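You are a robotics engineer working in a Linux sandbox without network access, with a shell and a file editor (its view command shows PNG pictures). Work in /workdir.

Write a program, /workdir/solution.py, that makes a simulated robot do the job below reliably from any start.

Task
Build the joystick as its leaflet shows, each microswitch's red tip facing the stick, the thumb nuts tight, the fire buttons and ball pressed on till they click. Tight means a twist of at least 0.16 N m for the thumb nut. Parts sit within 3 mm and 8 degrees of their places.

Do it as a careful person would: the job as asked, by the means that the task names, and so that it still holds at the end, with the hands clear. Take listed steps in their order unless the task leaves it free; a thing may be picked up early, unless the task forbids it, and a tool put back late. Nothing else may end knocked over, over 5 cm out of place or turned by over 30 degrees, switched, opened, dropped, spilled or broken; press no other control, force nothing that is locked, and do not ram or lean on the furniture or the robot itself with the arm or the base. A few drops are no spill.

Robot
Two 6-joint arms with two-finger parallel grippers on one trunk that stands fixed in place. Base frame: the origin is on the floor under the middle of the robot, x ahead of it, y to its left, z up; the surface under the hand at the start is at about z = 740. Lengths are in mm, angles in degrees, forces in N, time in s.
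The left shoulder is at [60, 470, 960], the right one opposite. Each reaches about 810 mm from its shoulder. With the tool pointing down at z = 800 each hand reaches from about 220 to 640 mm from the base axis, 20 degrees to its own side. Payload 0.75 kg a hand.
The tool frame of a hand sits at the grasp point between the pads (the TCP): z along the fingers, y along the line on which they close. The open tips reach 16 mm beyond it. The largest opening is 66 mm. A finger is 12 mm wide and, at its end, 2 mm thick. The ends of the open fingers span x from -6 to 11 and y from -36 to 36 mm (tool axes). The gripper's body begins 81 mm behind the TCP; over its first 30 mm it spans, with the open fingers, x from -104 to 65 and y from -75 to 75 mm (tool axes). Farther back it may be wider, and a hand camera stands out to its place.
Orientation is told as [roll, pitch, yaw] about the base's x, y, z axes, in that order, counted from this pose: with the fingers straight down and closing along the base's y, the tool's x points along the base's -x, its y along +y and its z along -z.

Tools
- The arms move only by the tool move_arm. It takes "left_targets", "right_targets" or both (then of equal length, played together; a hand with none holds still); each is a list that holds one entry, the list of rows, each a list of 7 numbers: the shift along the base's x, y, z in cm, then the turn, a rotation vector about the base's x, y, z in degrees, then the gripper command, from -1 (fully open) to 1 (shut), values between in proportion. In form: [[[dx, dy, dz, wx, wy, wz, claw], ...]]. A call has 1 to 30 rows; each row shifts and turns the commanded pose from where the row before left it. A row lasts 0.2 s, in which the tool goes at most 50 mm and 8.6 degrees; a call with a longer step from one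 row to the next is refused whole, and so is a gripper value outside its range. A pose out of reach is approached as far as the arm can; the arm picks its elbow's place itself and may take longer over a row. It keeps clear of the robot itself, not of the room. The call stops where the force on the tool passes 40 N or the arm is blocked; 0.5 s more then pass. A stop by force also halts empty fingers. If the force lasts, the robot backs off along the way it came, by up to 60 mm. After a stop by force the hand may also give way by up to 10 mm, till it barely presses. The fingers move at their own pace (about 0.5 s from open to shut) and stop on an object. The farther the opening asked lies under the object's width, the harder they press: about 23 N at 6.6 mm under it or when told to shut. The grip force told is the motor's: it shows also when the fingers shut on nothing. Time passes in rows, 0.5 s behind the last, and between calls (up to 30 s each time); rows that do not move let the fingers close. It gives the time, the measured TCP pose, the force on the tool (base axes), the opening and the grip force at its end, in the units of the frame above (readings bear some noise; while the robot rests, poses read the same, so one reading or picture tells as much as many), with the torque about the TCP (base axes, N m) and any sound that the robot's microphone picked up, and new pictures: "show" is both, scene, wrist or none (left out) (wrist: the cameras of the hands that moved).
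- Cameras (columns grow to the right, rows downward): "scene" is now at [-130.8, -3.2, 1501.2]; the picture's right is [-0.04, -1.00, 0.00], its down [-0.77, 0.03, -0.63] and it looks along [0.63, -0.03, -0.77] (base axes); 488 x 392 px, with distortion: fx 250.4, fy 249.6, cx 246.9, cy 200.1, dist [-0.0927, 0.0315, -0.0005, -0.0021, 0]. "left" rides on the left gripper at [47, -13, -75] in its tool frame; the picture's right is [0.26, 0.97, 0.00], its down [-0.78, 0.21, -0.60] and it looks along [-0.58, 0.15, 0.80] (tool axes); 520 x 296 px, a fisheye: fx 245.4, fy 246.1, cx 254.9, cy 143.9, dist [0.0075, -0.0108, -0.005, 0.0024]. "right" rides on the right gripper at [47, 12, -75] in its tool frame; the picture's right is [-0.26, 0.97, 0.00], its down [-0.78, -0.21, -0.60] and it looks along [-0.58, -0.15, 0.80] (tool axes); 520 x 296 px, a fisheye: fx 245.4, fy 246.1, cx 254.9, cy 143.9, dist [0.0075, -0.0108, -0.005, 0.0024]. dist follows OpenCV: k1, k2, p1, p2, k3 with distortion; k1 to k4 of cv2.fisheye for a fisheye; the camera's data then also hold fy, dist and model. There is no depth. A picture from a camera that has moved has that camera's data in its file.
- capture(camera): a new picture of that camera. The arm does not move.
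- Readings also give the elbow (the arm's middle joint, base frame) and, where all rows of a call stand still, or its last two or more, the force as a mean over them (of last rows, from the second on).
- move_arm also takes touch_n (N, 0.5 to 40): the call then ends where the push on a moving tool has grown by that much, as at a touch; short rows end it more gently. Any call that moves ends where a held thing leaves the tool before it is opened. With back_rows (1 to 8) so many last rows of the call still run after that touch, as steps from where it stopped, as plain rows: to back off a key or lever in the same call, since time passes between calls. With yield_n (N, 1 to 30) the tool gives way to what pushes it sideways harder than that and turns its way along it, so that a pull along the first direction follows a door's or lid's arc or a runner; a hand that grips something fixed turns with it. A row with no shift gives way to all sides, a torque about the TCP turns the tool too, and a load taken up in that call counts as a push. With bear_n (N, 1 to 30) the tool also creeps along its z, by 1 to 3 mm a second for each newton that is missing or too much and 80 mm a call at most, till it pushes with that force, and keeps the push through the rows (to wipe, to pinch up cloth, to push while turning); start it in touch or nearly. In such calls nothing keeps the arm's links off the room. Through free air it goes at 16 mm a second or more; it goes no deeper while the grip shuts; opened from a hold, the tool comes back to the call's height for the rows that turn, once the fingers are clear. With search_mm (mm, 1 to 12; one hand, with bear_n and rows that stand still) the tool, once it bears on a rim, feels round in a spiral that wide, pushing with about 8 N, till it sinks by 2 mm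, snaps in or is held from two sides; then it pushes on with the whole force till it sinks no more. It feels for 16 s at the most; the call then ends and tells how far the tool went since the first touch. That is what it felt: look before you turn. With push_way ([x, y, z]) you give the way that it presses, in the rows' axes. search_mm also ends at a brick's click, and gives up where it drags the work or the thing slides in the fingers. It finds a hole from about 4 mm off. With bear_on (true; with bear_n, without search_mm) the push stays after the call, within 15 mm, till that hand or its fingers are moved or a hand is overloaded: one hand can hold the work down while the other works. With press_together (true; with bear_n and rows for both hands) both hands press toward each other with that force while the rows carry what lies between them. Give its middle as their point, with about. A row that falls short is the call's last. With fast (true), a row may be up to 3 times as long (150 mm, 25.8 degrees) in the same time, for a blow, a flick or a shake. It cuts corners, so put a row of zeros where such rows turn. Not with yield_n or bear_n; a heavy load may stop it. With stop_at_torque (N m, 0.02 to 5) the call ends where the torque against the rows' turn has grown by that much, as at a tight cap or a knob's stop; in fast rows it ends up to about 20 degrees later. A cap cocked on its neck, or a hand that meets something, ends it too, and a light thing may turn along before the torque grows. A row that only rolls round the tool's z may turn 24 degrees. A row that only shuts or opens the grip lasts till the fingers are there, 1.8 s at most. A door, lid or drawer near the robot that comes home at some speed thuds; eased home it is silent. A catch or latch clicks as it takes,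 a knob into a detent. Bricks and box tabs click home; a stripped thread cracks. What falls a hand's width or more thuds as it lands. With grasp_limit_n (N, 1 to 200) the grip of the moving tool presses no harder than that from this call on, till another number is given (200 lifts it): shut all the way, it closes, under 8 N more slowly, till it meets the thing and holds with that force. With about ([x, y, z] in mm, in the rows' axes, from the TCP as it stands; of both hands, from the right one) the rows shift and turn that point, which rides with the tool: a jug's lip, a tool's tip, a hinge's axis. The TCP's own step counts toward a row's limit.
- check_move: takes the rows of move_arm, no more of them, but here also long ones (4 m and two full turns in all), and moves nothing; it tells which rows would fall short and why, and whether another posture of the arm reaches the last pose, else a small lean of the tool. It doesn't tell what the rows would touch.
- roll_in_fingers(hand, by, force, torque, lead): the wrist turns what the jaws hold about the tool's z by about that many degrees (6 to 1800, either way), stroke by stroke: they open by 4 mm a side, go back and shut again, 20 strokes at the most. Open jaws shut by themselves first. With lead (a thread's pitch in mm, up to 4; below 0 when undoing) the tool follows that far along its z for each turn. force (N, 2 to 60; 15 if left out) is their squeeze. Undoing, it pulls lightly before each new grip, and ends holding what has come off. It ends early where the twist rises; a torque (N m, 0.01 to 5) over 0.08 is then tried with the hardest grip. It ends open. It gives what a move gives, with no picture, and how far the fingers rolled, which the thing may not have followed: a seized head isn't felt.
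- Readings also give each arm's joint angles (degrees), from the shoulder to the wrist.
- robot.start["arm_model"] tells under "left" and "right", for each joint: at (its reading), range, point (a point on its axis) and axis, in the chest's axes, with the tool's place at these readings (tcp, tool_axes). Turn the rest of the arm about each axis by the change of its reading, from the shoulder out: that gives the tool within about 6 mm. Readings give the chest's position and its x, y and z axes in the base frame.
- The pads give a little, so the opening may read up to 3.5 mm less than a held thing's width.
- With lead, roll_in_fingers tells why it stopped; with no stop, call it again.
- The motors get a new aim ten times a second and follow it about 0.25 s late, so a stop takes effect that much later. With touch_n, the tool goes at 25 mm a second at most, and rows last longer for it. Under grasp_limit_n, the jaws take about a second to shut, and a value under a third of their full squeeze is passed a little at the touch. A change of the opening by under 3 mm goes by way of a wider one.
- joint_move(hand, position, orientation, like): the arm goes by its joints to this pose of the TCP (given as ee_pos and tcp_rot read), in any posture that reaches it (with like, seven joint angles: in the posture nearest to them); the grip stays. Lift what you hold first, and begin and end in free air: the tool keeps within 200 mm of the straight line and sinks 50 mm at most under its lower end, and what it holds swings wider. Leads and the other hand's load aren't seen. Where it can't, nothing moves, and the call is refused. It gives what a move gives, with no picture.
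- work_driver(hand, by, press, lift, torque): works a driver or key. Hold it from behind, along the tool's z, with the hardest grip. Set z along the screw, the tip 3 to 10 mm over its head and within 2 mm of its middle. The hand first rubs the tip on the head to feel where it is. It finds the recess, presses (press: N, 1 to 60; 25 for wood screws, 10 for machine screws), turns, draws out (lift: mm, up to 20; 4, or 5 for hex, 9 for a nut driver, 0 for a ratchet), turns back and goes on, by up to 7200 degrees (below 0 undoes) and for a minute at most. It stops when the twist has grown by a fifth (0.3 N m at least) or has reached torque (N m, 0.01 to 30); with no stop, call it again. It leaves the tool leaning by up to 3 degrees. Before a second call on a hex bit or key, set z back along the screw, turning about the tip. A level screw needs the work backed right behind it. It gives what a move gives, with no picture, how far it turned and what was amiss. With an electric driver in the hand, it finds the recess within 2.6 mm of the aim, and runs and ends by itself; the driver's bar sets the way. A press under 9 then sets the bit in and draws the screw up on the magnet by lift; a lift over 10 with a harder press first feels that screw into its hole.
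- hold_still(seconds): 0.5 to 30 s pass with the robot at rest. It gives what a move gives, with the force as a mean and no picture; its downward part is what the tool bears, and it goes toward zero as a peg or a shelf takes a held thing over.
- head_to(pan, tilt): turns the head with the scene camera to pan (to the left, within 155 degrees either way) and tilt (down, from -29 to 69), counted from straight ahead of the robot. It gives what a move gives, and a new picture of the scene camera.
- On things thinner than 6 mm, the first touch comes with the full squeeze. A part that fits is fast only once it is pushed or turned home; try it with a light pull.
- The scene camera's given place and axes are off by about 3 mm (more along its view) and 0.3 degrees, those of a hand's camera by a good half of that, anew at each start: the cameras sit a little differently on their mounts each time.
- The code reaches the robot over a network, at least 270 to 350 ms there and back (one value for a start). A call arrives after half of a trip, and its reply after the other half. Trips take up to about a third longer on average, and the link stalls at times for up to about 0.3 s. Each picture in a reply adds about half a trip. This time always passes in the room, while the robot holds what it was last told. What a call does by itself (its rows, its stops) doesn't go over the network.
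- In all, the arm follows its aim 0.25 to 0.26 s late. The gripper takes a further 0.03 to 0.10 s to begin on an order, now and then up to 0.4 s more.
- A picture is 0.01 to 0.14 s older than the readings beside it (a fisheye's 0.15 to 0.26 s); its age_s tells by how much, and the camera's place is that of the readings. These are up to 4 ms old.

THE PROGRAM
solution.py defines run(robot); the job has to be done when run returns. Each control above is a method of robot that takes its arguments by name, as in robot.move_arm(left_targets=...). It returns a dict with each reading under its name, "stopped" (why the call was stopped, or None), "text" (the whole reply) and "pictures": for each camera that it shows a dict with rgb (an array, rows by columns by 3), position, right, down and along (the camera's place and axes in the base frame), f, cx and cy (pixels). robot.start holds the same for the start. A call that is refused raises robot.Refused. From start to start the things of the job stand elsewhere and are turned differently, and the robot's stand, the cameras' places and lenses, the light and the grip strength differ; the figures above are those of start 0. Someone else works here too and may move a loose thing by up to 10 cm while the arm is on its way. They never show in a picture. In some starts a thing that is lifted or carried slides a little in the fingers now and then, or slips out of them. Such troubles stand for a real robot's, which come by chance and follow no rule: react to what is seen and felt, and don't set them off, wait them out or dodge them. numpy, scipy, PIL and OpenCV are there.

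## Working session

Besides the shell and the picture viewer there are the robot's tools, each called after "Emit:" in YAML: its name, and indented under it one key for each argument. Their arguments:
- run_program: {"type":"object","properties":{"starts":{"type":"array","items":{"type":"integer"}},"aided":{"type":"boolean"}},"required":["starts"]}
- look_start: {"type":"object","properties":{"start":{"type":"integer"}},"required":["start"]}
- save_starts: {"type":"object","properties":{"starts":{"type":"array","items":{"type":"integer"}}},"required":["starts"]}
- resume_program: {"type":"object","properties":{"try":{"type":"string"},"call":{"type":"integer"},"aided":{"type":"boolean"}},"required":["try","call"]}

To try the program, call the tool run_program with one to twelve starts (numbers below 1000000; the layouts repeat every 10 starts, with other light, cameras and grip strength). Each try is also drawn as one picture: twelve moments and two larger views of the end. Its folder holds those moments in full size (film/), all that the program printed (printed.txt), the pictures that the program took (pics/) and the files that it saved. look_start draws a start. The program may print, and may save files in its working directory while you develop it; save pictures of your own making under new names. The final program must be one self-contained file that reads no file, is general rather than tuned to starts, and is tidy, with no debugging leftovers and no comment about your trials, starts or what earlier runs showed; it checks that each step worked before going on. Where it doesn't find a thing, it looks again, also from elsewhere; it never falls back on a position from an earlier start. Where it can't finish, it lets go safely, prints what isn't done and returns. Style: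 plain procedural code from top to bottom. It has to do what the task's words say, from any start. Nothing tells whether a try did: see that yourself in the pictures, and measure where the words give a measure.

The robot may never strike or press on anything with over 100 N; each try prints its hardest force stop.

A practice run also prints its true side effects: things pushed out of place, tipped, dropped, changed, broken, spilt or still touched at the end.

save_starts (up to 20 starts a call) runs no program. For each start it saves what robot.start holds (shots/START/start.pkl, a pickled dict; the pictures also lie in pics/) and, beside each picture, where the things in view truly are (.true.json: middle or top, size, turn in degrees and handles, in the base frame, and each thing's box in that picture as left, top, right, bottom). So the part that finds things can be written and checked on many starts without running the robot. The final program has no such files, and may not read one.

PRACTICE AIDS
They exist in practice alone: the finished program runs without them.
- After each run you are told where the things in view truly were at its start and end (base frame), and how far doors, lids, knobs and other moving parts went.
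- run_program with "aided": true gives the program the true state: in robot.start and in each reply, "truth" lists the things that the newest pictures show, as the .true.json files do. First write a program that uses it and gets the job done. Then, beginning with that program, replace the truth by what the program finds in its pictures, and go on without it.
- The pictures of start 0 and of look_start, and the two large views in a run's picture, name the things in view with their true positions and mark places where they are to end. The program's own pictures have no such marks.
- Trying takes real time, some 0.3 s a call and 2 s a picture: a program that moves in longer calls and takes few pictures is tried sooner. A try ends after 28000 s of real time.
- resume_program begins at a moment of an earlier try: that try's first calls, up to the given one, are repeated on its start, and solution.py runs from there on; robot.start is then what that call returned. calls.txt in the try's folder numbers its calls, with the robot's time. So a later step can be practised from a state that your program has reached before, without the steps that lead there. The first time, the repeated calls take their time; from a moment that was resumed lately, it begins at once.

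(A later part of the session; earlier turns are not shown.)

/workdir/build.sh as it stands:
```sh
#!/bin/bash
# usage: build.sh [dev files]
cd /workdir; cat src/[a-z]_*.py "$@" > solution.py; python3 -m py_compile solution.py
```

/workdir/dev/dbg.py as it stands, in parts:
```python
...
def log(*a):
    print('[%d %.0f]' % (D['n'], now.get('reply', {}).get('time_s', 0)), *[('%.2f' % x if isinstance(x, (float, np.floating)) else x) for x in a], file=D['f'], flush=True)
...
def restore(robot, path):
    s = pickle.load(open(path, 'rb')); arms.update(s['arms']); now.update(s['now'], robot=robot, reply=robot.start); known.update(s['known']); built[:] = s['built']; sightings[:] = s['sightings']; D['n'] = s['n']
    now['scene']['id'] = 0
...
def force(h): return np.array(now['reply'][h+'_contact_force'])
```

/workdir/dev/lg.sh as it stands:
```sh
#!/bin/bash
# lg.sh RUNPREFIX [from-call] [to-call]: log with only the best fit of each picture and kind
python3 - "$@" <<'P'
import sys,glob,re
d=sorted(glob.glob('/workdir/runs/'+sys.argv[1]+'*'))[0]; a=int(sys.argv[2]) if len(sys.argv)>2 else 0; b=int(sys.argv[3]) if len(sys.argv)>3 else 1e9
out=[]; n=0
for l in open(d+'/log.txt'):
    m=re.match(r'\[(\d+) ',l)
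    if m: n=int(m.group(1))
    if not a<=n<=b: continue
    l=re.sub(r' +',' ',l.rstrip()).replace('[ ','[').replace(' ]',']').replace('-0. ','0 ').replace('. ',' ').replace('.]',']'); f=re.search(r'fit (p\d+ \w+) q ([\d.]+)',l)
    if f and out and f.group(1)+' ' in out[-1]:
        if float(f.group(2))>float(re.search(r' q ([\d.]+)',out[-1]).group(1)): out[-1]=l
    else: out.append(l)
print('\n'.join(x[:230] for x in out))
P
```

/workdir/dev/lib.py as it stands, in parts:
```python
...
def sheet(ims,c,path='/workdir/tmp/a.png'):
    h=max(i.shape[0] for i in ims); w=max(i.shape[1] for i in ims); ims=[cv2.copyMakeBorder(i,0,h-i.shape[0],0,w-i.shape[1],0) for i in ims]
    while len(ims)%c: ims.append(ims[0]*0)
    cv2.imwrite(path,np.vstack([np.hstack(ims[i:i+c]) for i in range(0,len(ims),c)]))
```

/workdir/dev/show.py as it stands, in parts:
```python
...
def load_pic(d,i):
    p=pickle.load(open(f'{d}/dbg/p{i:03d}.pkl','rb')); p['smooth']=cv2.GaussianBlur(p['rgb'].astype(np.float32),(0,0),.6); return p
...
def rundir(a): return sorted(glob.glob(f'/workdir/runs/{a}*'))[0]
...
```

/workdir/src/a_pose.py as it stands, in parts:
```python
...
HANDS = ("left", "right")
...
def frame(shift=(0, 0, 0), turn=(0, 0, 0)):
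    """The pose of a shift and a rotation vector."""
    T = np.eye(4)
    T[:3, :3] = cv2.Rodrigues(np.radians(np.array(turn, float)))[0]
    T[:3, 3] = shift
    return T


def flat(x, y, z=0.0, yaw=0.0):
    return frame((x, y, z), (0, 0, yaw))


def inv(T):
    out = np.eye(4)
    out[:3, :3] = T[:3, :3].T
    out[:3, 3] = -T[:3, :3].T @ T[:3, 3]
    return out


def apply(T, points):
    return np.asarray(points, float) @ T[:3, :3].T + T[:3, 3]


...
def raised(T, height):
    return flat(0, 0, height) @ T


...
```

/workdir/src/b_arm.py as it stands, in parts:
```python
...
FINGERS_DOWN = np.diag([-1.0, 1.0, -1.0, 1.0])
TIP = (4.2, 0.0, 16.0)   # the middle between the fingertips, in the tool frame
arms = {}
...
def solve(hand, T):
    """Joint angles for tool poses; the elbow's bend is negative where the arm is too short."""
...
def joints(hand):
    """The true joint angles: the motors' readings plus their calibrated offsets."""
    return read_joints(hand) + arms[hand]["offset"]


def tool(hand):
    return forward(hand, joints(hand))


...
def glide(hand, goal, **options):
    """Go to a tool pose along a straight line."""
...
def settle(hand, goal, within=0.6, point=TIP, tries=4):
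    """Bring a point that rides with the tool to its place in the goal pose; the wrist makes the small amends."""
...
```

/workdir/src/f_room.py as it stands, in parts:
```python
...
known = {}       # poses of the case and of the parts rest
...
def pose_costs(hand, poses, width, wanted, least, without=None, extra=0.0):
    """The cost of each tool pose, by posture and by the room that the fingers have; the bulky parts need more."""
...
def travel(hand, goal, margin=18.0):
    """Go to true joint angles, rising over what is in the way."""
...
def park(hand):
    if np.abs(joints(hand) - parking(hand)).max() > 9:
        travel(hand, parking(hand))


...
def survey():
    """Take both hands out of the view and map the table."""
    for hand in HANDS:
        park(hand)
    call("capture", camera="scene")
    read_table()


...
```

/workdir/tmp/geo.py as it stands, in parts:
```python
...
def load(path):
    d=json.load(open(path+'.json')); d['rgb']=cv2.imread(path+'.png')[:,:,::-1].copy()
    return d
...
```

```bash
cd /workdir && dev/lg.sh 023 77 | cut -c1-330 | head -90
```

```text
[78 223] fit p5 cover q 0.58 [283.6 -30.8 833.8 0.8 -89.7] moved [0 -0.5 -0.1 1 -0.1 -0.3]
[78 223] [([284.0, -27.0, 765.0], -89.0, 0)] [([284.0, -27.0, 843.0], -90.0, 0)] [-1 0.1 56.4]
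[78 223] CHECKPOINT hover_cover0
[80 227] fit p6 cover q 0.65 [282.8 -31.5 794.6 0.3 -89.3] moved [0 -0.5 0.1 0.6 -0.2 -0.2]
[88 237] lined [-0.6 -0.1 15.9] 8
[89 239] at [1.2 -0.6 12.4] tool [-0.8 1] F [-2 -6 2] dq [-0.01 0.3 0.22 -0.11 -0.12 0.25]
[90 240] at [1.4 -0.5 11.6] tool [-0.8 1.2] F [0 2 3] dq [0.01 0.12 -0.05 -0.08 0.03 0.1]
[91 242] at [0.9 -0.8 8.8] tool [-0.9 0.7] F [-4 -13 2] dq [-0.01 0.6 -0.58 0.49 0.39 -0.72]
[91 242] IN
[92 243] at [-0.9 0.2 8] tool [0.4 -0.9] F [-3 -7 3] dq [-0.07 0.17 -0.08 -0.2 -0.54 0.11]
[93 244] at [0.2 -0.3 5] tool [-0.3 0.2] F [0 2 2] dq [0.04 0.3 0.14 -0.2 -0.11 0.42]
[94 246] at [-1 1 1.5] tool [1.1 -0.7] F [-2 -3 7] dq [-0.07 0.45 0.08 -0.67 -0.86 0.8]
[95 247] at [-0.9 0.1 1.2] tool [0.3 -0.8] F [-2 -8 3] dq [0.05 0.01 -0.01 0.32 0.07 -0.83]
[96 248] at [-0.9 0.9 1.2] tool [1 -0.6] F [-1 -7 4] dq [0 0.09 -0.11 -0.37 0.12 0.82]
[101 256] fit p7 cover q 0.49 [284 -30.9 778.4 0.3 -89.3] moved [-1.1 0.6 1 0.4 0.3 0.1]
[101 256] RESULT cover 0.49 [-1.1 0.6 1 0.4 0.3 0.1]
[101 256] CHECKPOINT cover1
[101 256] SURVEY
[105 268] fit p9 nut q 0.54 [572.9 -343 739.8 0 135.1] moved [-0.7 -1 -0.2 0 0 0.1]
[105 268] TAKE right nut cost 0.0 tilt 0 at [572.9 -343 740 0 -134.9] q [14 -30 60 0 60 149]
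[107 274] fit p10 nut q 0.37 [574.3 -342.3 740 0 -134.9] moved [-1 0.1 0 0 0 0]
[108 276] settle [0.9 0.5 0.4] -> [0.9 0.5 0.4] 0
[109 278] settle [0.1 0.4 -0.1] -> [0.1 0.4 -0.1] 0
[111 282] taken, width 22.30 force [-2.3, -0.8, -6.2]
[111 282] SEAT [79 0 40.5 0 0] 0.00
[113 289] fit p11 nut q 0.59 [283.2 -116.2 795.7 4.7 -89] moved [4.3 -0.4 -6.8 4.7 1.6 0]
[113 289] fit p11 several q 0.50 [282.9 -31 742.4 0.3 -89.6] moved [-1.2 -0.3 2.4 -0.2 0.2 -0.2]
[113 289] [([284.0, -27.0, 765.0], -89.0, 0)] [([285.0, -27.0, 787.0], -89.0, 0)] [6 -0.5 13]
[113 289] CHECKPOINT hover_nut0
[115 292] fit p12 nut q 0.64 [283.7 -107.8 795.9 7.5 -89.5] moved [0.8 -1.2 -0.8 -7.8 -1.9 0]
[115 292] fit p12 several q 0.57 [283.5 -30.8 742.1 0.2 -89.8] moved [-0.2 0.6 2.1 -0.2 0 -0.2]
[118 296] lined [-1.4 1.1 13.9] 3
[119 298] at [0 -0.5 9.6] tool [0 -0.5] F [-3 -4 3] dq [0.02 0.51 0.13 0.13 -0.07 -0.15]
[120 299] at [0 -0.9 8.7] tool [0 -0.9] F [-2 -4 4] dq [-0.01 0.2 -0.14 0.12 0.14 -0.17]
[121 301] at [-1 0.9 7] tool [1 0.9] F [-5 -9 3] dq [0 0.34 -0.23 -0.27 -0.3 0.54]
[122 302] at [-0.3 0.1 5.3] tool [0.3 0.1] F [1 2 4] dq [-0.02 0.15 0.14 0.13 -0.09 -0.1]
[123 304] at [-0.4 0.2 0.4] tool [0.4 0.2] F [2 1 8] dq [0.03 0.63 0.03 -0.05 -0.58 0.03]
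[123 304] CHECKPOINT nut_on
[125 373] CALL roll_in_fingers {'hand': 'right', 'by': 900, 'force': 15, 'torque': 0.2, 'lead': 0.8} stopped: None | fingers rolled: 14.0 ; strokes: 3
[125 373] rolled [-4.3 -2.9 -9.3] 65.80 time_s: 372.6
left_ee_pos: [262.0, 494.0, 933.9]
left_tcp_rot: [1.9, 0.3, 3.7]
left_contact_force: [0.4, -0.2, 0.7]
left_mean force: [0.24, 0.14, 0.11]
left_wrist_torque: [-0.02, -0.01, 0.0]
left_gripper_width: 66.1
left_grip_force: 0.2
left_joint angles: [-4.9, -24.2, 0.0, 138.7, -2.1, 65.8, -0.3]
left_elbow: [-10.5, 464.5, 1258.3]
right_ee_pos: [284.4, -95.0, 802.3]
right_tcp_rot: [-4.3, -2.7, -113.4]
right_contact_force: [-5.0, -3.0, 5.0]
right_mean force: [-5.22, -1.61, 5.67]
right_wrist_torque: [0.18, -0.14, -0.03]
right_gripper_width: 65.8
right_grip_force: 0.1
right_joint angles: [57.4,
[126 374] [([285.0, -28.0, 765.0], -89.0, 0)] [([286.0, -91.0, 796.0], -26.0, 90)]
[127 391] CALL roll_in_fingers {'hand': 'right', 'by': 900, 'force': 15, 'torque': 0.2, 'lead': 0.8} stopped: the grip shut on nothing | fingers rolled: 0.0 ; strokes: 0 ; stopped: the grip shut on nothing
[127 391] rolled [-1.1 2.3 -10.7] 16.50
[128 393] [([285.0, -27.0, 765.0], -89.0, 0)] [([279.0, -89.0, 796.0], 13.0, 90)]
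[129 424] CALL roll_in_fingers {'hand': 'right', 'by': 900, 'force': 15, 'torque': 0.2, 'lead': 0.8} stopped: the grip shut on nothing | fingers rolled: 31.0 ; strokes: 2 ; stopped: the grip shut on nothing
[129 424] rolled [-3.1 -1.6 -11] 0.00
[130 425] [([286.0, -27.0, 765.0], -88.0, 0)] [([262.0, -100.0, 755.0], -113.0, 0)]
[131 428] CALL roll_in_fingers {'hand': 'right', 'by': 900, 'force': 15, 'torque': 0.2, 'lead': 0.8} stopped: the jaws are shut, and hold nothing | fingers rolled: 0.0 ; strokes: 0 ; stopped: the jaws are shut, and hold nothing
[131 428] rolled [-3.2 -1.6 -11.2] 0.00
[132 429] [([286.0, -27.0, 765.0], -88.0, 0)] [([262.0, -100.0, 755.0], -113.0, 0)]
```

```bash
cd /workdir/dev && python3 show.py 023 9 10 11 12 13 14 -s 2.4 -c 3 -r 130,20,350,230 -raw && cp ../tmp/a.png ../tmp/b.png && python3 show.py 023 9 10 11 12 13 14 -s 2.4 -c 3 -r 130,20,350,230
```

```text
(no output)
```

View /workdir/tmp/a.png

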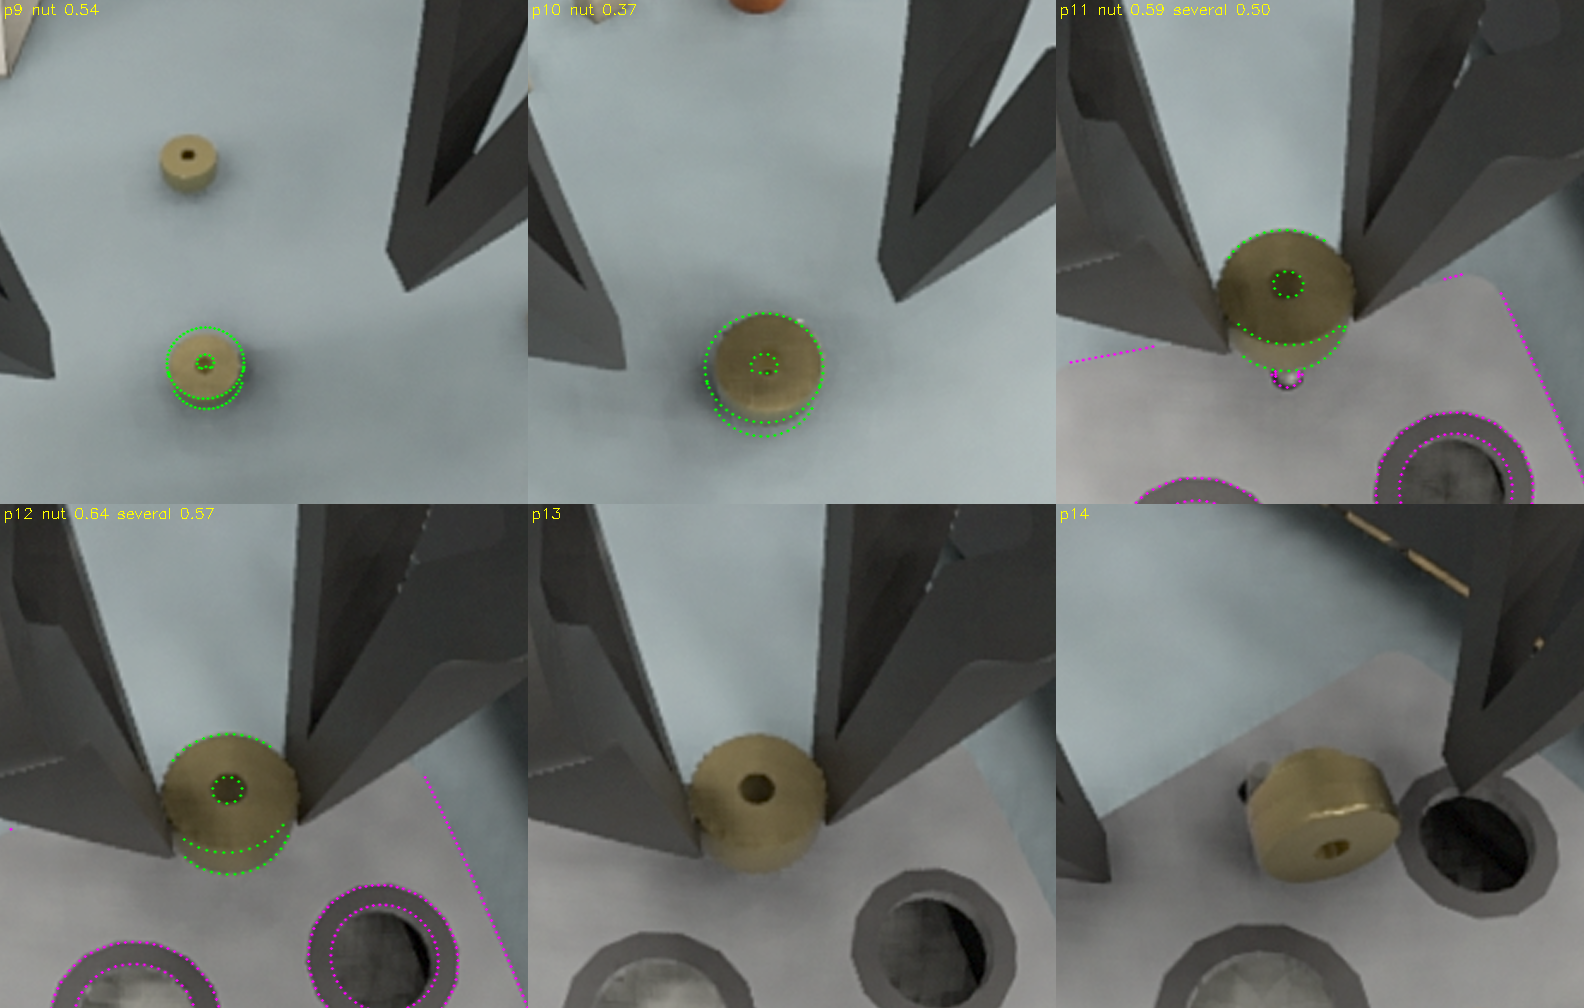

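```bash
cd /workdir && python3 - <<'P'
import json
for s in (0,3,6):
    try: d=json.load(open(f'shots/{s}/pics/000_scene.true.json'))
    except Exception as e: print(e); continue
    print(s,[k for k in d])
    for t in d['things']:
        if any(k in t['name'] for k in ('nut','cover','case','button','ball','washer')): print({k:v for k,v in t.items() if k!='box'})
P
cat dev/shape.py | head -70
```

```text
0 ['time_s', 'things']
{'name': 'joystick case', 'centre': [365.0, 152.0, 765.0], 'size': [184.0, 110.0, 51.0], 'yaw': -120.0, 'tilt': 0, 'foot_top_z': [740.0, 791.0]}
{'name': 'joystick cover', 'centre': [618.0, -105.0, 747.0], 'size': [184.0, 110.0, 14.0], 'yaw': -92.0, 'tilt': 0, 'foot_top_z': [740.0, 754.0]}
{'name': 'dust washer', 'centre': [436.0, -190.0, 745.0], 'size': [36.0, 36.0, 11.0], 'yaw': -69.0, 'tilt': 0, 'foot_top_z': [740.0, 751.0]}
{'name': 'thumb nut', 'centre': [536.0, 89.0, 747.0], 'size': [24.0, 24.0, 15.0], 'yaw': 77.0, 'tilt': 0, 'foot_top_z': [740.0, 755.0]}
{'name': 'fire button', 'centre': [675.0, 188.0, 754.0], 'size': [29.0, 29.0, 29.0], 'yaw': -32.0, 'tilt': 0, 'foot_top_z': [740.0, 769.0]}
{'name': 'thumb nut', 'centre': [451.0, -60.0, 747.0], 'size': [24.0, 24.0, 15.0], 'yaw': 41.0, 'tilt': 0, 'foot_top_z': [740.0, 755.0]}
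{'name': 'fire button', 'centre': [583.0, 193.0, 754.0], 'size': [29.0, 29.0, 29.0], 'yaw': 83.0, 'tilt': 0, 'foot_top_z': [740.0, 769.0]}
{'name': 'ball top', 'centre': [351.0, -150.0, 756.0], 'size': [35.0, 35.0, 32.0], 'yaw': 14.0, 'tilt': 0, 'foot_top_z': [740.0, 772.0]}
3 ['time_s', 'things']
{'name': 'joystick case', 'centre': [364.0, -24.0, 765.0], 'size': [184.0, 110.0, 51.0], 'yaw': 123.0, 'tilt': 0, 'foot_top_z': [740.0, 791.0]}
{'name': 'joystick cover', 'centre': [653.0, -160.0, 747.0], 'size': [184.0, 110.0, 14.0], 'yaw': -88.0, 'tilt': 0, 'foot_top_z': [740.0, 754.0]}
{'name': 'dust washer', 'centre': [519.0, 36.0, 745.0], 'size': [36.0, 36.0, 11.0], 'yaw': 33.0, 'tilt': 0, 'foot_top_z': [740.0, 751.0]}
{'name': 'thumb nut', 'centre': [578.0, -335.0, 747.0], 'size': [24.0, 24.0, 15.0], 'yaw': 5.0, 'tilt': 0, 'foot_top_z': [740.0, 755.0]}
{'name': 'fire button', 'centre': [447.0, -415.0, 754.0], 'size': [29.0, 29.0, 29.0], 'yaw': -102.0, 'tilt': 0, 'foot_top_z': [740.0, 769.0]}
{'name': 'thumb nut', 'centre': [666.0, -326.0, 747.0], 'size': [24.0, 24.0, 15.0], 'yaw': 146.0, 'tilt': 0, 'foot_top_z': [740.0, 755.0]}
{'name': 'fire button', 'centre': [516.0, -48.0, 754.0], 'size': [29.0, 29.0, 29.0], 'yaw': 130.0, 'tilt': 0, 'foot_top_z': [740.0, 769.0]}
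{'name': 'ball top', 'centre': [362.0, -205.0, 756.0], 'size': [35.0, 35.0, 32.0], 'yaw': -72.0, 'tilt': 0, 'foot_top_z': [740.0, 772.0]}
6 ['time_s', 'things']
{'name': 'joystick case', 'centre': [608.0, -92.0, 765.0], 'size': [184.0, 110.0, 51.0], 'yaw': 28.0, 'tilt': 0, 'foot_top_z': [740.0, 791.0]}
{'name': 'joystick cover', 'centre': [620.0, -360.0, 747.0], 'size': [184.0, 110.0, 14.0], 'yaw': 106.0, 'tilt': 0, 'foot_top_z': [740.0, 754.0]}
{'name': 'dust washer', 'centre': [406.0, -277.0, 745.0], 'size': [36.0, 36.0, 11.0], 'yaw': -160.0, 'tilt': 0, 'foot_top_z': [740.0, 751.0]}
{'name': 'thumb nut', 'centre': [499.0, -315.0, 747.0], 'size': [24.0, 24.0, 15.0], 'yaw': -80.0, 'tilt': 0, 'foot_top_z': [740.0, 755.0]}
{'name': 'fire button', 'centre': [404.0, -147.0, 754.0], 'size': [29.0, 29.0, 29.0], 'yaw': 120.0, 'tilt': 0, 'foot_top_z': [740.0, 769.0]}
{'name': 'thumb nut', 'centre': [314.0, -347.0, 747.0], 'size': [24.0, 24.0, 15.0], 'yaw': -160.0, 'tilt': 0, 'foot_top_z': [740.0, 755.0]}
{'name': 'fire button', 'centre': [495.0, -446.0, 754.0], 'size': [29.0, 29.0, 29.0], 'yaw': 13.0, 'tilt': 0, 'foot_top_z': [740.0, 769.0]}
{'name': 'ball top', 'centre': [454.0, 34.0, 756.0], 'size': [35.0, 35.0, 32.0], 'yaw': 158.0, 'tilt': 0, 'foot_top_z': [740.0, 772.0]}
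"""shape.py KIND RUN[:ids]... : joint fit of a kind's dimensions and the poses in saved pictures"""
from show import *
import copy
def gather(kind,specs,minq=.5):
    out=[]
    for spec in specs:
        r,_,ids=spec.partition(':'); ids=[int(i) for i in ids.split(',')] if ids else None
        for d in sorted(glob.glob(f'/workdir/runs/{r}*')):
            best={}
            for f in load_fits(d):
                if f['kind']==kind and (ids is None or f['id'] in ids) and f['q']>max(minq,best.get(f['id'],{'q':0})['q']): best[f['id']]=f
            for i,f in best.items():
                p=load_pic(d,i); held=bool(p['held']) and p['held']['kind']==kind
                out.append(dict(p=p,T=f['guess'].copy() if not held else f['T'].copy(),G=f['guess'],held=held,name=d.split('/')[-1]+':%d'%i,others=f['a'][1] if len(f['a'])>1 else ()))
                if not held: out[-1]['T']=f['T'].copy()
    return out
def derivs(S,P):
    cols=[];names=[]
    for i,s in enumerate(S):
        if not s['weight']: continue
        d=P[:,:2]-s['at']; inz=(P[:,2]>s['z'][0]-1e-6)&(P[:,2]<s['z'][1]+1e-6); on=np.zeros(len(P),bool)
        if s['form']=='globe':
            cols.append(unit(P-s['middle'])); names.append((i,'half',None)); continue
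        for key in ('half','hole'):
            if s[key] is None: continue
            if s['form']=='rod':
                m=inz&(np.abs(np.linalg.norm(d,axis=1)-s[key])<1e-5); on|=m; cols.append(np.c_[unit(d),0*d[:,0]]*m[:,None]); names.append((i,key,None))
            else:
                for ax in (0,1):
                    m=inz&(np.abs(np.abs(d[:,ax])-s[key][ax])<1e-5)&(np.abs(d[:,1-ax])<s[key][1-ax]+1e-5); on|=m
                    cols.append(np.eye(3)[ax]*(np.sign(d[:,ax])*m)[:,None]); names.append((i,key,ax))
        for k in (0,1): cols.append(UP*(on&(np.abs(P[:,2]-s['z'][k])<1e-6))[:,None]); names.append((i,'z',k))
        if np.any(s['at']) and len(S)<12:
            for ax in (0,1): cols.append(np.eye(3)[ax]*on[:,None]); names.append((i,'at',ax))
    return cols,names
def refine(S,V,rounds=5,sd=.5,zsd=.7):
    S=copy.deepcopy(S); tot=None
    for it in range(rounds):
        A=[];b=[]; n=len(V); qs=[]
        for vi,v in enumerate(V):
            p,T=v['p'],v['T']; e=visible_edges(p,S,T,v['others'],max(.7,max(np.max(s['half']) for s in S)/60))
            if e is None: continue
            P,w,ac,ch,sh=e; uv=project(p,apply(T,P)); off,st=find_edges(p,uv,ac,ch,sh,3 if it<2 else 2)
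            cols,names=derivs(S,P); J=np.zeros((len(P),6*n+len(cols)))
            for k in range(6): J[:,6*vi+k]=((project(p,apply(T@frame(*np.split(.05*np.eye(6)[k],2)),P))-uv)*ac).sum(1)/.05
            for k,c in enumerate(cols): J[:,6*n+k]=((project(p,apply(T,P+.05*c))-uv)*ac).sum(1)/.05
            W=np.sqrt(w*np.clip((st-3)/12,0,1)/(1+(off/1.0)**2)**2)/1.0; A.append(J*W[:,None]); b.append(off*W); qs.append((w*(st>5)*(np.abs(off)<.9)).sum()/w.sum())
            R=np.zeros((6,J.shape[1])); s6=np.array([3,3,zsd,.5,1 if v['held'] else .5,3]); R[:,6*vi:6*vi+6]=np.diag(1/s6); A.append(R); b.append(-six(inv(v['G'])@T)*[0,0,1,1,1,0]/s6)
        tot=np.zeros(len(names)) if tot is None else tot
        A.append(np.c_[np.zeros((len(names),6*n)),np.eye(len(names))/sd]); b.append(-tot/sd)
        A,b=np.vstack(A),np.concatenate(b); x=np.linalg.lstsq(A,b,rcond=None)[0]; se=np.sqrt(np.diag(np.linalg.pinv(A.T@A)))[6*n:]
        for vi,v in enumerate(V): v['T']=v['T']@frame(*np.split(x[6*vi:6*vi+6],2))
        for (i,key,k),d in zip(names,x[6*n:]):
            if k is None: S[i][key]=S[i][key]+d
            else: a=np.array(S[i][key],float); a[k]+=d; S[i][key]=a
        tot+=x[6*n:]; print('round',it,'q %.2f min %.2f'%(np.mean(qs),np.min(qs)))
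    print(' | '.join('%d.%s%s %.2f (%+.2f)'%(i,key,'' if k is None else k,S[i][key] if k is None else S[i][key][k],t) for (i,key,k),t,e in zip(names,tot,se) if e<.8*sd))
    return S
if __name__=='__main__':
    V=gather(sys.argv[1],sys.argv[2:]); print(len(V),'views',sum(v['held'] for v in V),'held'); S=refine(SOLIDS[sys.argv[1]],V)
    for v in V[-12:]: print(v['name'],v['held'],six(inv(v['G'])@v['T']))
```

```bash
cd /workdir/dev && python3 - <<'P'
from show import *
d=rundir('023'); ims=[]
for i,r in ((14,(180,70,300,170)),(15,(160,60,320,190)),(16,(130,20,350,230)),(7,(60,20,420,296))):
    try: p=load_pic(d,i)
    except Exception: continue
    im=(255*(p['rgb'][r[1]:r[3],r[0]:r[2],::-1]/255.)**.7).astype(np.uint8)[::-1,::-1]; s=560/im.shape[1]; ims.append(cv2.resize(im,None,fx=s,fy=s,interpolation=cv2.INTER_CUBIC))
sheet(ims,2)
P
```

```text
(no output)
```

View /workdir/tmp/a.png

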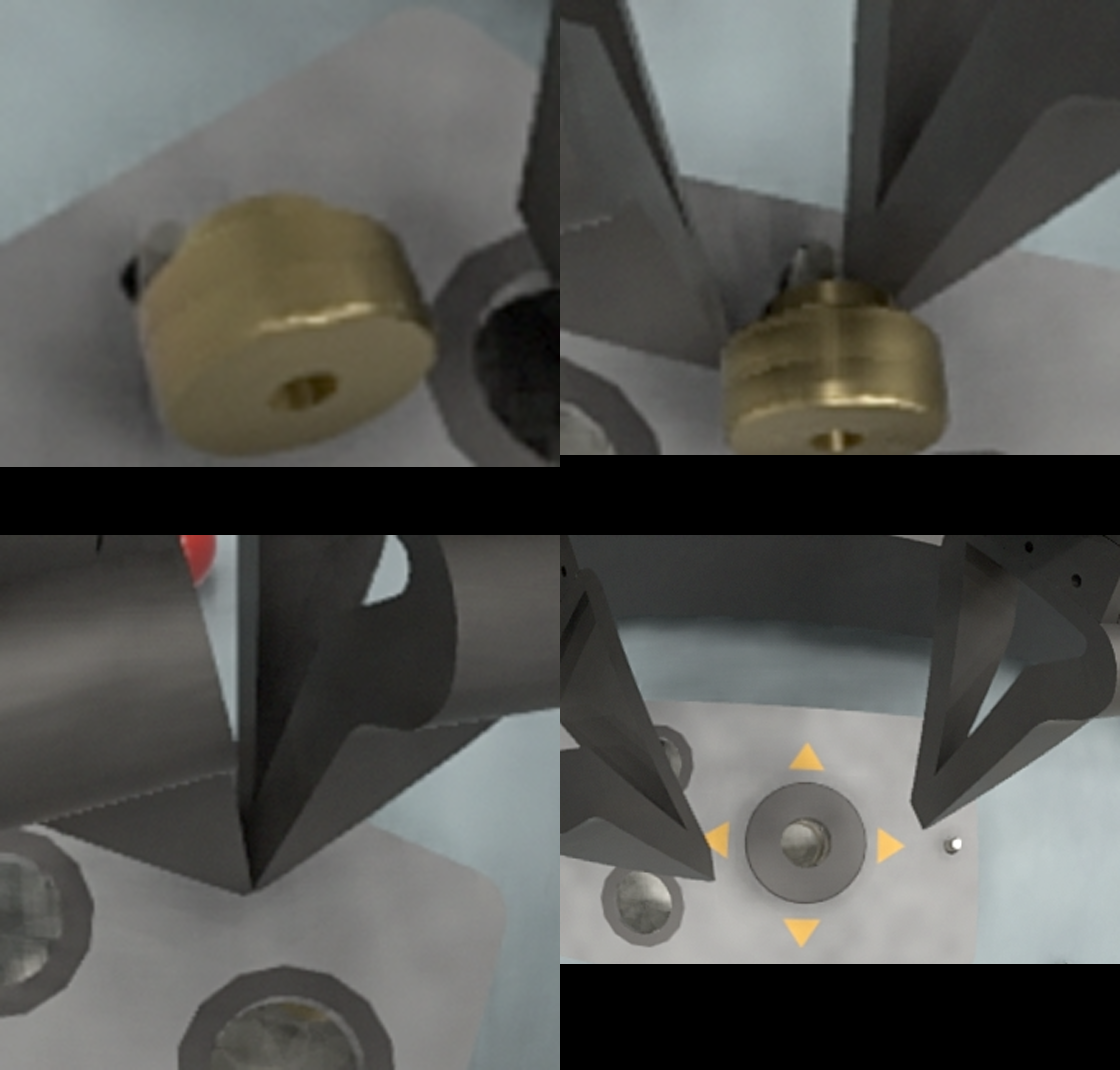

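```bash
cd /workdir && cat > dev/r7.py <<'P'
def run(robot):
    restore(robot, '/workdir/runs/016_start3/cp_ready.pkl'); survey()
    for hand in HANDS:
        arms[hand]['claw']=1.0
        for name,x,y,z in (('table',50,75,0),('floor',55,20,5.5),('pad',3,6,17.1),('pad',-39,-6,17.1),('ring',-18,11.8,10.2),('rim',40,53.5,37),('rim',40,-53.5,37),('post',79,0,49.5),('table',40,-70,0),('table',-30,75,0)):
            G=known['case']@flat(x,y,z,0 if hand=='left' else 180)@FINGERS_DOWN@frame(-np.array(TIP))
            if abs(solve(hand,G)[5])>150: G=known['case']@flat(x,y,z,180 if hand=='left' else 0)@FINGERS_DOWN@frame(-np.array(TIP))
            travel(hand,solve(hand,raised(G,10))); settle(hand,raised(G,10)); out=[]
            for d in (-4,-7):
                glide(hand,raised(G,d),pace=.1,free=False); out.append(apply(inv(known['case'])@tool(hand),TIP)-(x,y,z))
            log('TOUCH',hand,name,*out,force(hand)); glide(hand,raised(G,30))
        park(hand)
P
./build.sh dev/dbg.py dev/x1.py dev/r7.py
```

```text
(no output)
```

Emit:
resume_program:
  try: "016_start3"
  call: 61

```text
start 3: the program crashed; ended at 329 s after 63 calls; force stops 1, the hardest at 40 N; side effects: none; picture: runs/024_start3/film.png
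truly, at the start (base frame, mm): joystick case middle [364.0, -24.0, 765.0], turned 123.0 degrees; centring bush middle [587.0, 78.0, 746.0], turned 170.0 degrees; microswitch middle [702.0, 300.0, 745.0], turned 24.0 degrees; microswitch middle [377.0, 155.0, 745.0], turned 82.0 degrees; microswitch middle [401.0, 231.0, 745.0], turned -179.0 degrees; microswitch middle [475.0, 304.0, 745.0], turned 56.0 degrees; stick shaft middle [536.0, 191.0, 788.0], turned -65.0 degrees; gate plate middle [500.0, 174.0, 761.0], turned -65.0 degrees; joystick cover middle [653.0, -160.0, 747.0], turned -88.0 degrees; dust washer middle [519.0, 36.0, 745.0], turned 33.0 degrees; thumb nut middle [578.0, -335.0, 747.0], turned 5.0 degrees; fire button middle [447.0, -415.0, 754.0], turned -102.0 degrees; thumb nut middle [666.0, -326.0, 747.0], turned 146.0 degrees; fire button middle [516.0, -48.0, 754.0], turned 130.0 degrees; ball top middle [362.0, -205.0, 756.0], turned -72.0 degrees; parts rest middle [516.0, 181.0, 749.0], turned -65.0 degrees
truly, at the end (base frame, mm): joystick case middle [326.0, -61.0, 765.0], turned -88.0 degrees; microswitch middle [702.0, 300.0, 745.0], turned 24.0 degrees; microswitch middle [377.0, 155.0, 745.0], turned 82.0 degrees; microswitch middle [401.0, 231.0, 745.0], turned -179.0 degrees; microswitch middle [475.0, 304.0, 745.0], turned 56.0 degrees; stick shaft middle [536.0, 191.0, 788.0], turned -65.0 degrees; gate plate middle [500.0, 174.0, 761.0], turned -65.0 degrees; joystick cover middle [653.0, -160.0, 747.0], turned -88.0 degrees; dust washer middle [519.0, 36.0, 745.0], turned 33.0 degrees; thumb nut middle [578.0, -335.0, 747.0], turned 5.0 degrees; fire button middle [447.0, -415.0, 754.0], turned -102.0 degrees; thumb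 nut middle [666.0, -326.0, 747.0], turned 146.0 degrees; fire button middle [516.0, -48.0, 754.0], turned 130.0 degrees; ball top middle [362.0, -205.0, 756.0], turned -72.0 degrees; eight keycap middle [480.0, -468.0, 746.0], turned -105.0 degrees; plus keycap middle [483.0, -522.0, 746.0], turned -68.0 degrees
Traceback (most recent call last):
  File "solution.py", line 1419, in run
    travel(hand,solve(hand,raised(G,10))); settle(hand,raised(G,10)); out=[]
    ~~~~~~^^^^^^^^^^^^^^^^^^^^^^^^^^^^^^^
  File "solution.py", line 837, in travel
    raise Trouble(f"the {hand} arm was stopped on its way")
<run_path>.Trouble: the left arm was stopped on its way
```

```bash
cd /workdir && grep -E "TOUCH|Trace|Error" runs/024*/log.txt | cut -c1-120
```

```text
[70 203] TOUCH left table [-28.2 -13.3  40.5] [-28.4 -13.7  34.6] [  6.3 -12.    1.1]
[78 219] TOUCH left floor [-23.3  -9.6  25. ] [-23.5 -10.6  23. ] [-7.  17.3  1.4]
[86 238] TOUCH left pad [0.9 0.3 1. ] [4.8 2.2 2.4] [-2.5  6.9  2.3]
[92 250] TOUCH left pad [-1.3 -0.8  1.1] [2.  0.6 1. ] [-9.6 18.2 12.7]
[100 263] TOUCH left ring [3.1 1.7 7.8] [ 0.2 -0.   7.7] [-2.6  4.6  6.4]
[108 283] TOUCH left rim [-20.4 -10.3  16.7] [-20.3 -10.3  13. ] [ 3.1 -7.1 -2.1]
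[114 299] TOUCH left rim [-1.3  0.6  3.6] [1.7 0.3 3.5] [-5.  16.8  2.5]
[122 320] TOUCH left post [-50.4 -18.6 -17.6] [-45.2 -17.7  -9.7] [ 0.6 -0.2  1.8]
```

```bash
cd /workdir && cat > dev/r7.py <<'P'
def run(robot):
    restore(robot, '/workdir/runs/016_start3/cp_ready.pkl'); survey()
    for hand in HANDS[::-1]:
        arms[hand]['claw']=1.0
        for name,x,y,z in (('table',10,85,0),('floor',45,10,5.5),('pad',3,6,17.1),('pad',-39,-6,17.1),('rim',-10,53.5,37),('rim',-10,-53.5,37),('table',-30,85,0)):
            Gs=np.array([known['case']@flat(x,y,z,a)@FINGERS_DOWN@frame(-np.array(TIP)) for a in range(0,360,30)])
            c=pose_costs(hand,flat(0,0,2)@Gs,0,5,-2)+np.abs(solve(hand,Gs)[:,5])/200; G=Gs[c.argmin()]
            if c.min()>6: log('TOUCH skip',hand,name,c.min()); continue
            travel(hand,solve(hand,raised(G,10))); settle(hand,raised(G,10)); out=[]
            for d in (-4,-7):
                glide(hand,raised(G,d),pace=.1,free=False); out.append(apply(inv(known['case'])@tool(hand),TIP)-(x,y,z))
            log('TOUCH',hand,name,*out,force(hand),joints(hand).round()); glide(hand,raised(G,30))
        park(hand)
P
./build.sh dev/dbg.py dev/x1.py dev/r7.py
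```

```text
(no output)
```

Emit:
resume_program:
  try: "016_start3"
  call: 61

```text
start 3: the program ran to its end; ended at 366 s after 92 calls; force stops 0; side effects: none; picture: runs/025_start3/film.png
truly, at the start (base frame, mm): joystick case middle [364.0, -24.0, 765.0], turned 123.0 degrees; centring bush middle [587.0, 78.0, 746.0], turned 170.0 degrees; microswitch middle [702.0, 300.0, 745.0], turned 24.0 degrees; microswitch middle [377.0, 155.0, 745.0], turned 82.0 degrees; microswitch middle [401.0, 231.0, 745.0], turned -179.0 degrees; microswitch middle [475.0, 304.0, 745.0], turned 56.0 degrees; stick shaft middle [536.0, 191.0, 788.0], turned -65.0 degrees; gate plate middle [500.0, 174.0, 761.0], turned -65.0 degrees; joystick cover middle [653.0, -160.0, 747.0], turned -88.0 degrees; dust washer middle [519.0, 36.0, 745.0], turned 33.0 degrees; thumb nut middle [578.0, -335.0, 747.0], turned 5.0 degrees; fire button middle [447.0, -415.0, 754.0], turned -102.0 degrees; thumb nut middle [666.0, -326.0, 747.0], turned 146.0 degrees; fire button middle [516.0, -48.0, 754.0], turned 130.0 degrees; ball top middle [362.0, -205.0, 756.0], turned -72.0 degrees; parts rest middle [516.0, 181.0, 749.0], turned -65.0 degrees
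truly, at the end (base frame, mm): joystick case middle [285.0, -28.0, 765.0], turned -89.0 degrees; centring bush middle [587.0, 78.0, 746.0], turned 170.0 degrees; microswitch middle [702.0, 300.0, 745.0], turned 24.0 degrees; microswitch middle [377.0, 155.0, 745.0], turned 82.0 degrees; microswitch middle [401.0, 231.0, 745.0], turned -179.0 degrees; microswitch middle [475.0, 304.0, 745.0], turned 56.0 degrees; stick shaft middle [536.0, 191.0, 788.0], turned -65.0 degrees; gate plate middle [500.0, 174.0, 761.0], turned -65.0 degrees; joystick cover middle [653.0, -160.0, 747.0], turned -88.0 degrees; dust washer middle [519.0, 36.0, 745.0], turned 33.0 degrees; thumb nut middle [578.0, -335.0, 747.0], turned 5.0 degrees; fire button middle [447.0, -415.0, 754.0], turned -102.0 degrees; fire button middle [516.0, -48.0, 754.0], turned 130.0 degrees; ball top middle [362.0, -205.0, 756.0], turned -72.0 degrees; eight keycap middle [480.0, -468.0, 746.0], turned -105.0 degrees; plus keycap middle [483.0, -522.0, 746.0], turned -68.0 degrees
```

```bash
cd /workdir && grep -E "TOUCH|Trace|Error" runs/025*/log.txt | cut -c1-150
```

```text
[69 194] TOUCH right table [ 0.6 -0.1 -2.4] [ 0.5  0.  -2.5] [ 3.3  4.1 17. ] [ 54. -27.  56.   0.  61.  -6.]
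[77 208] TOUCH right floor [1.7 1.3 0.4] [1.3 1.5 0.3] [-4.3 -8.6 21. ] [ 59. -40.  80.  -0.  50.  -1.]
[85 221] TOUCH right pad [ 0.3 -1.   0.7] [ 0.2 -1.   0.6] [ -6.5 -14.4  16.9] [ 62. -36.  70.   0.  57.   2.]
[93 235] TOUCH right pad [-1.7  1.7  0.8] [-4.   2.5  0.4] [-3.4 -7.8  9.4] [ 65. -30.  58.   0.  61.   5.]
[99 247] TOUCH right rim [-0.3  0.1  0.5] [-0.7  0.3  0.5] [ -6.9 -13.7  12.7] [ 58. -31.  56.  -0.  65.  -2.]
[105 258] TOUCH right rim [ 1.4 -1.2  0.5] [ 1.4 -1.1  0.4] [-5.1 -8.7 15.4] [ 69. -40.  74.  -0.  57. -21.]
[112 270] TOUCH right table [ 0.4  0.1 -2.6] [ 0.3  0.2 -2.7] [ -9.  -14.1   8.6] [ 57. -20.  42.  -0.  68.  -4.]
[114 277] TOUCH skip left table inf
[119 294] TOUCH left floor [2.6 1.7 0.6] [3.  1.6 0.5] [-3.7 13.1  4.7] [-67. -13.  26.   0.  76. 143.]
[124 307] TOUCH left pad [ 0.1 -2.1  0.9] [ 1.1 -2.   0.7] [-8.2 16.7 11.7] [-66. -24.  46.  -0.  68.  -6.]
[130 319] TOUCH left pad [0.4 0.3 0.9] [0.6 0.4 0.9] [ 0.5  1.  19.5] [-65. -33.  63.   0.  59.  -5.]
[138 333] TOUCH left rim [ 0.9 -1.3  0.9] [ 0.9 -0.9  0.8] [ 2.3 -6.1 17.2] [-61. -23.  40.  -0.  73.  -1.]
[144 345] TOUCH left rim [1.4 1.3 0.9] [1.4 1.3 0.9] [ 0.7 -0.8 18.2] [-71. -33.  59.   0.  64.  18.]
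[151 358] TOUCH left table [-0.9  2.4 -2.1] [-0.8  2.6 -2.2] [ 5.3 -4.3 13.2] [-56. -20.  41.   0.  68.   3.]
```

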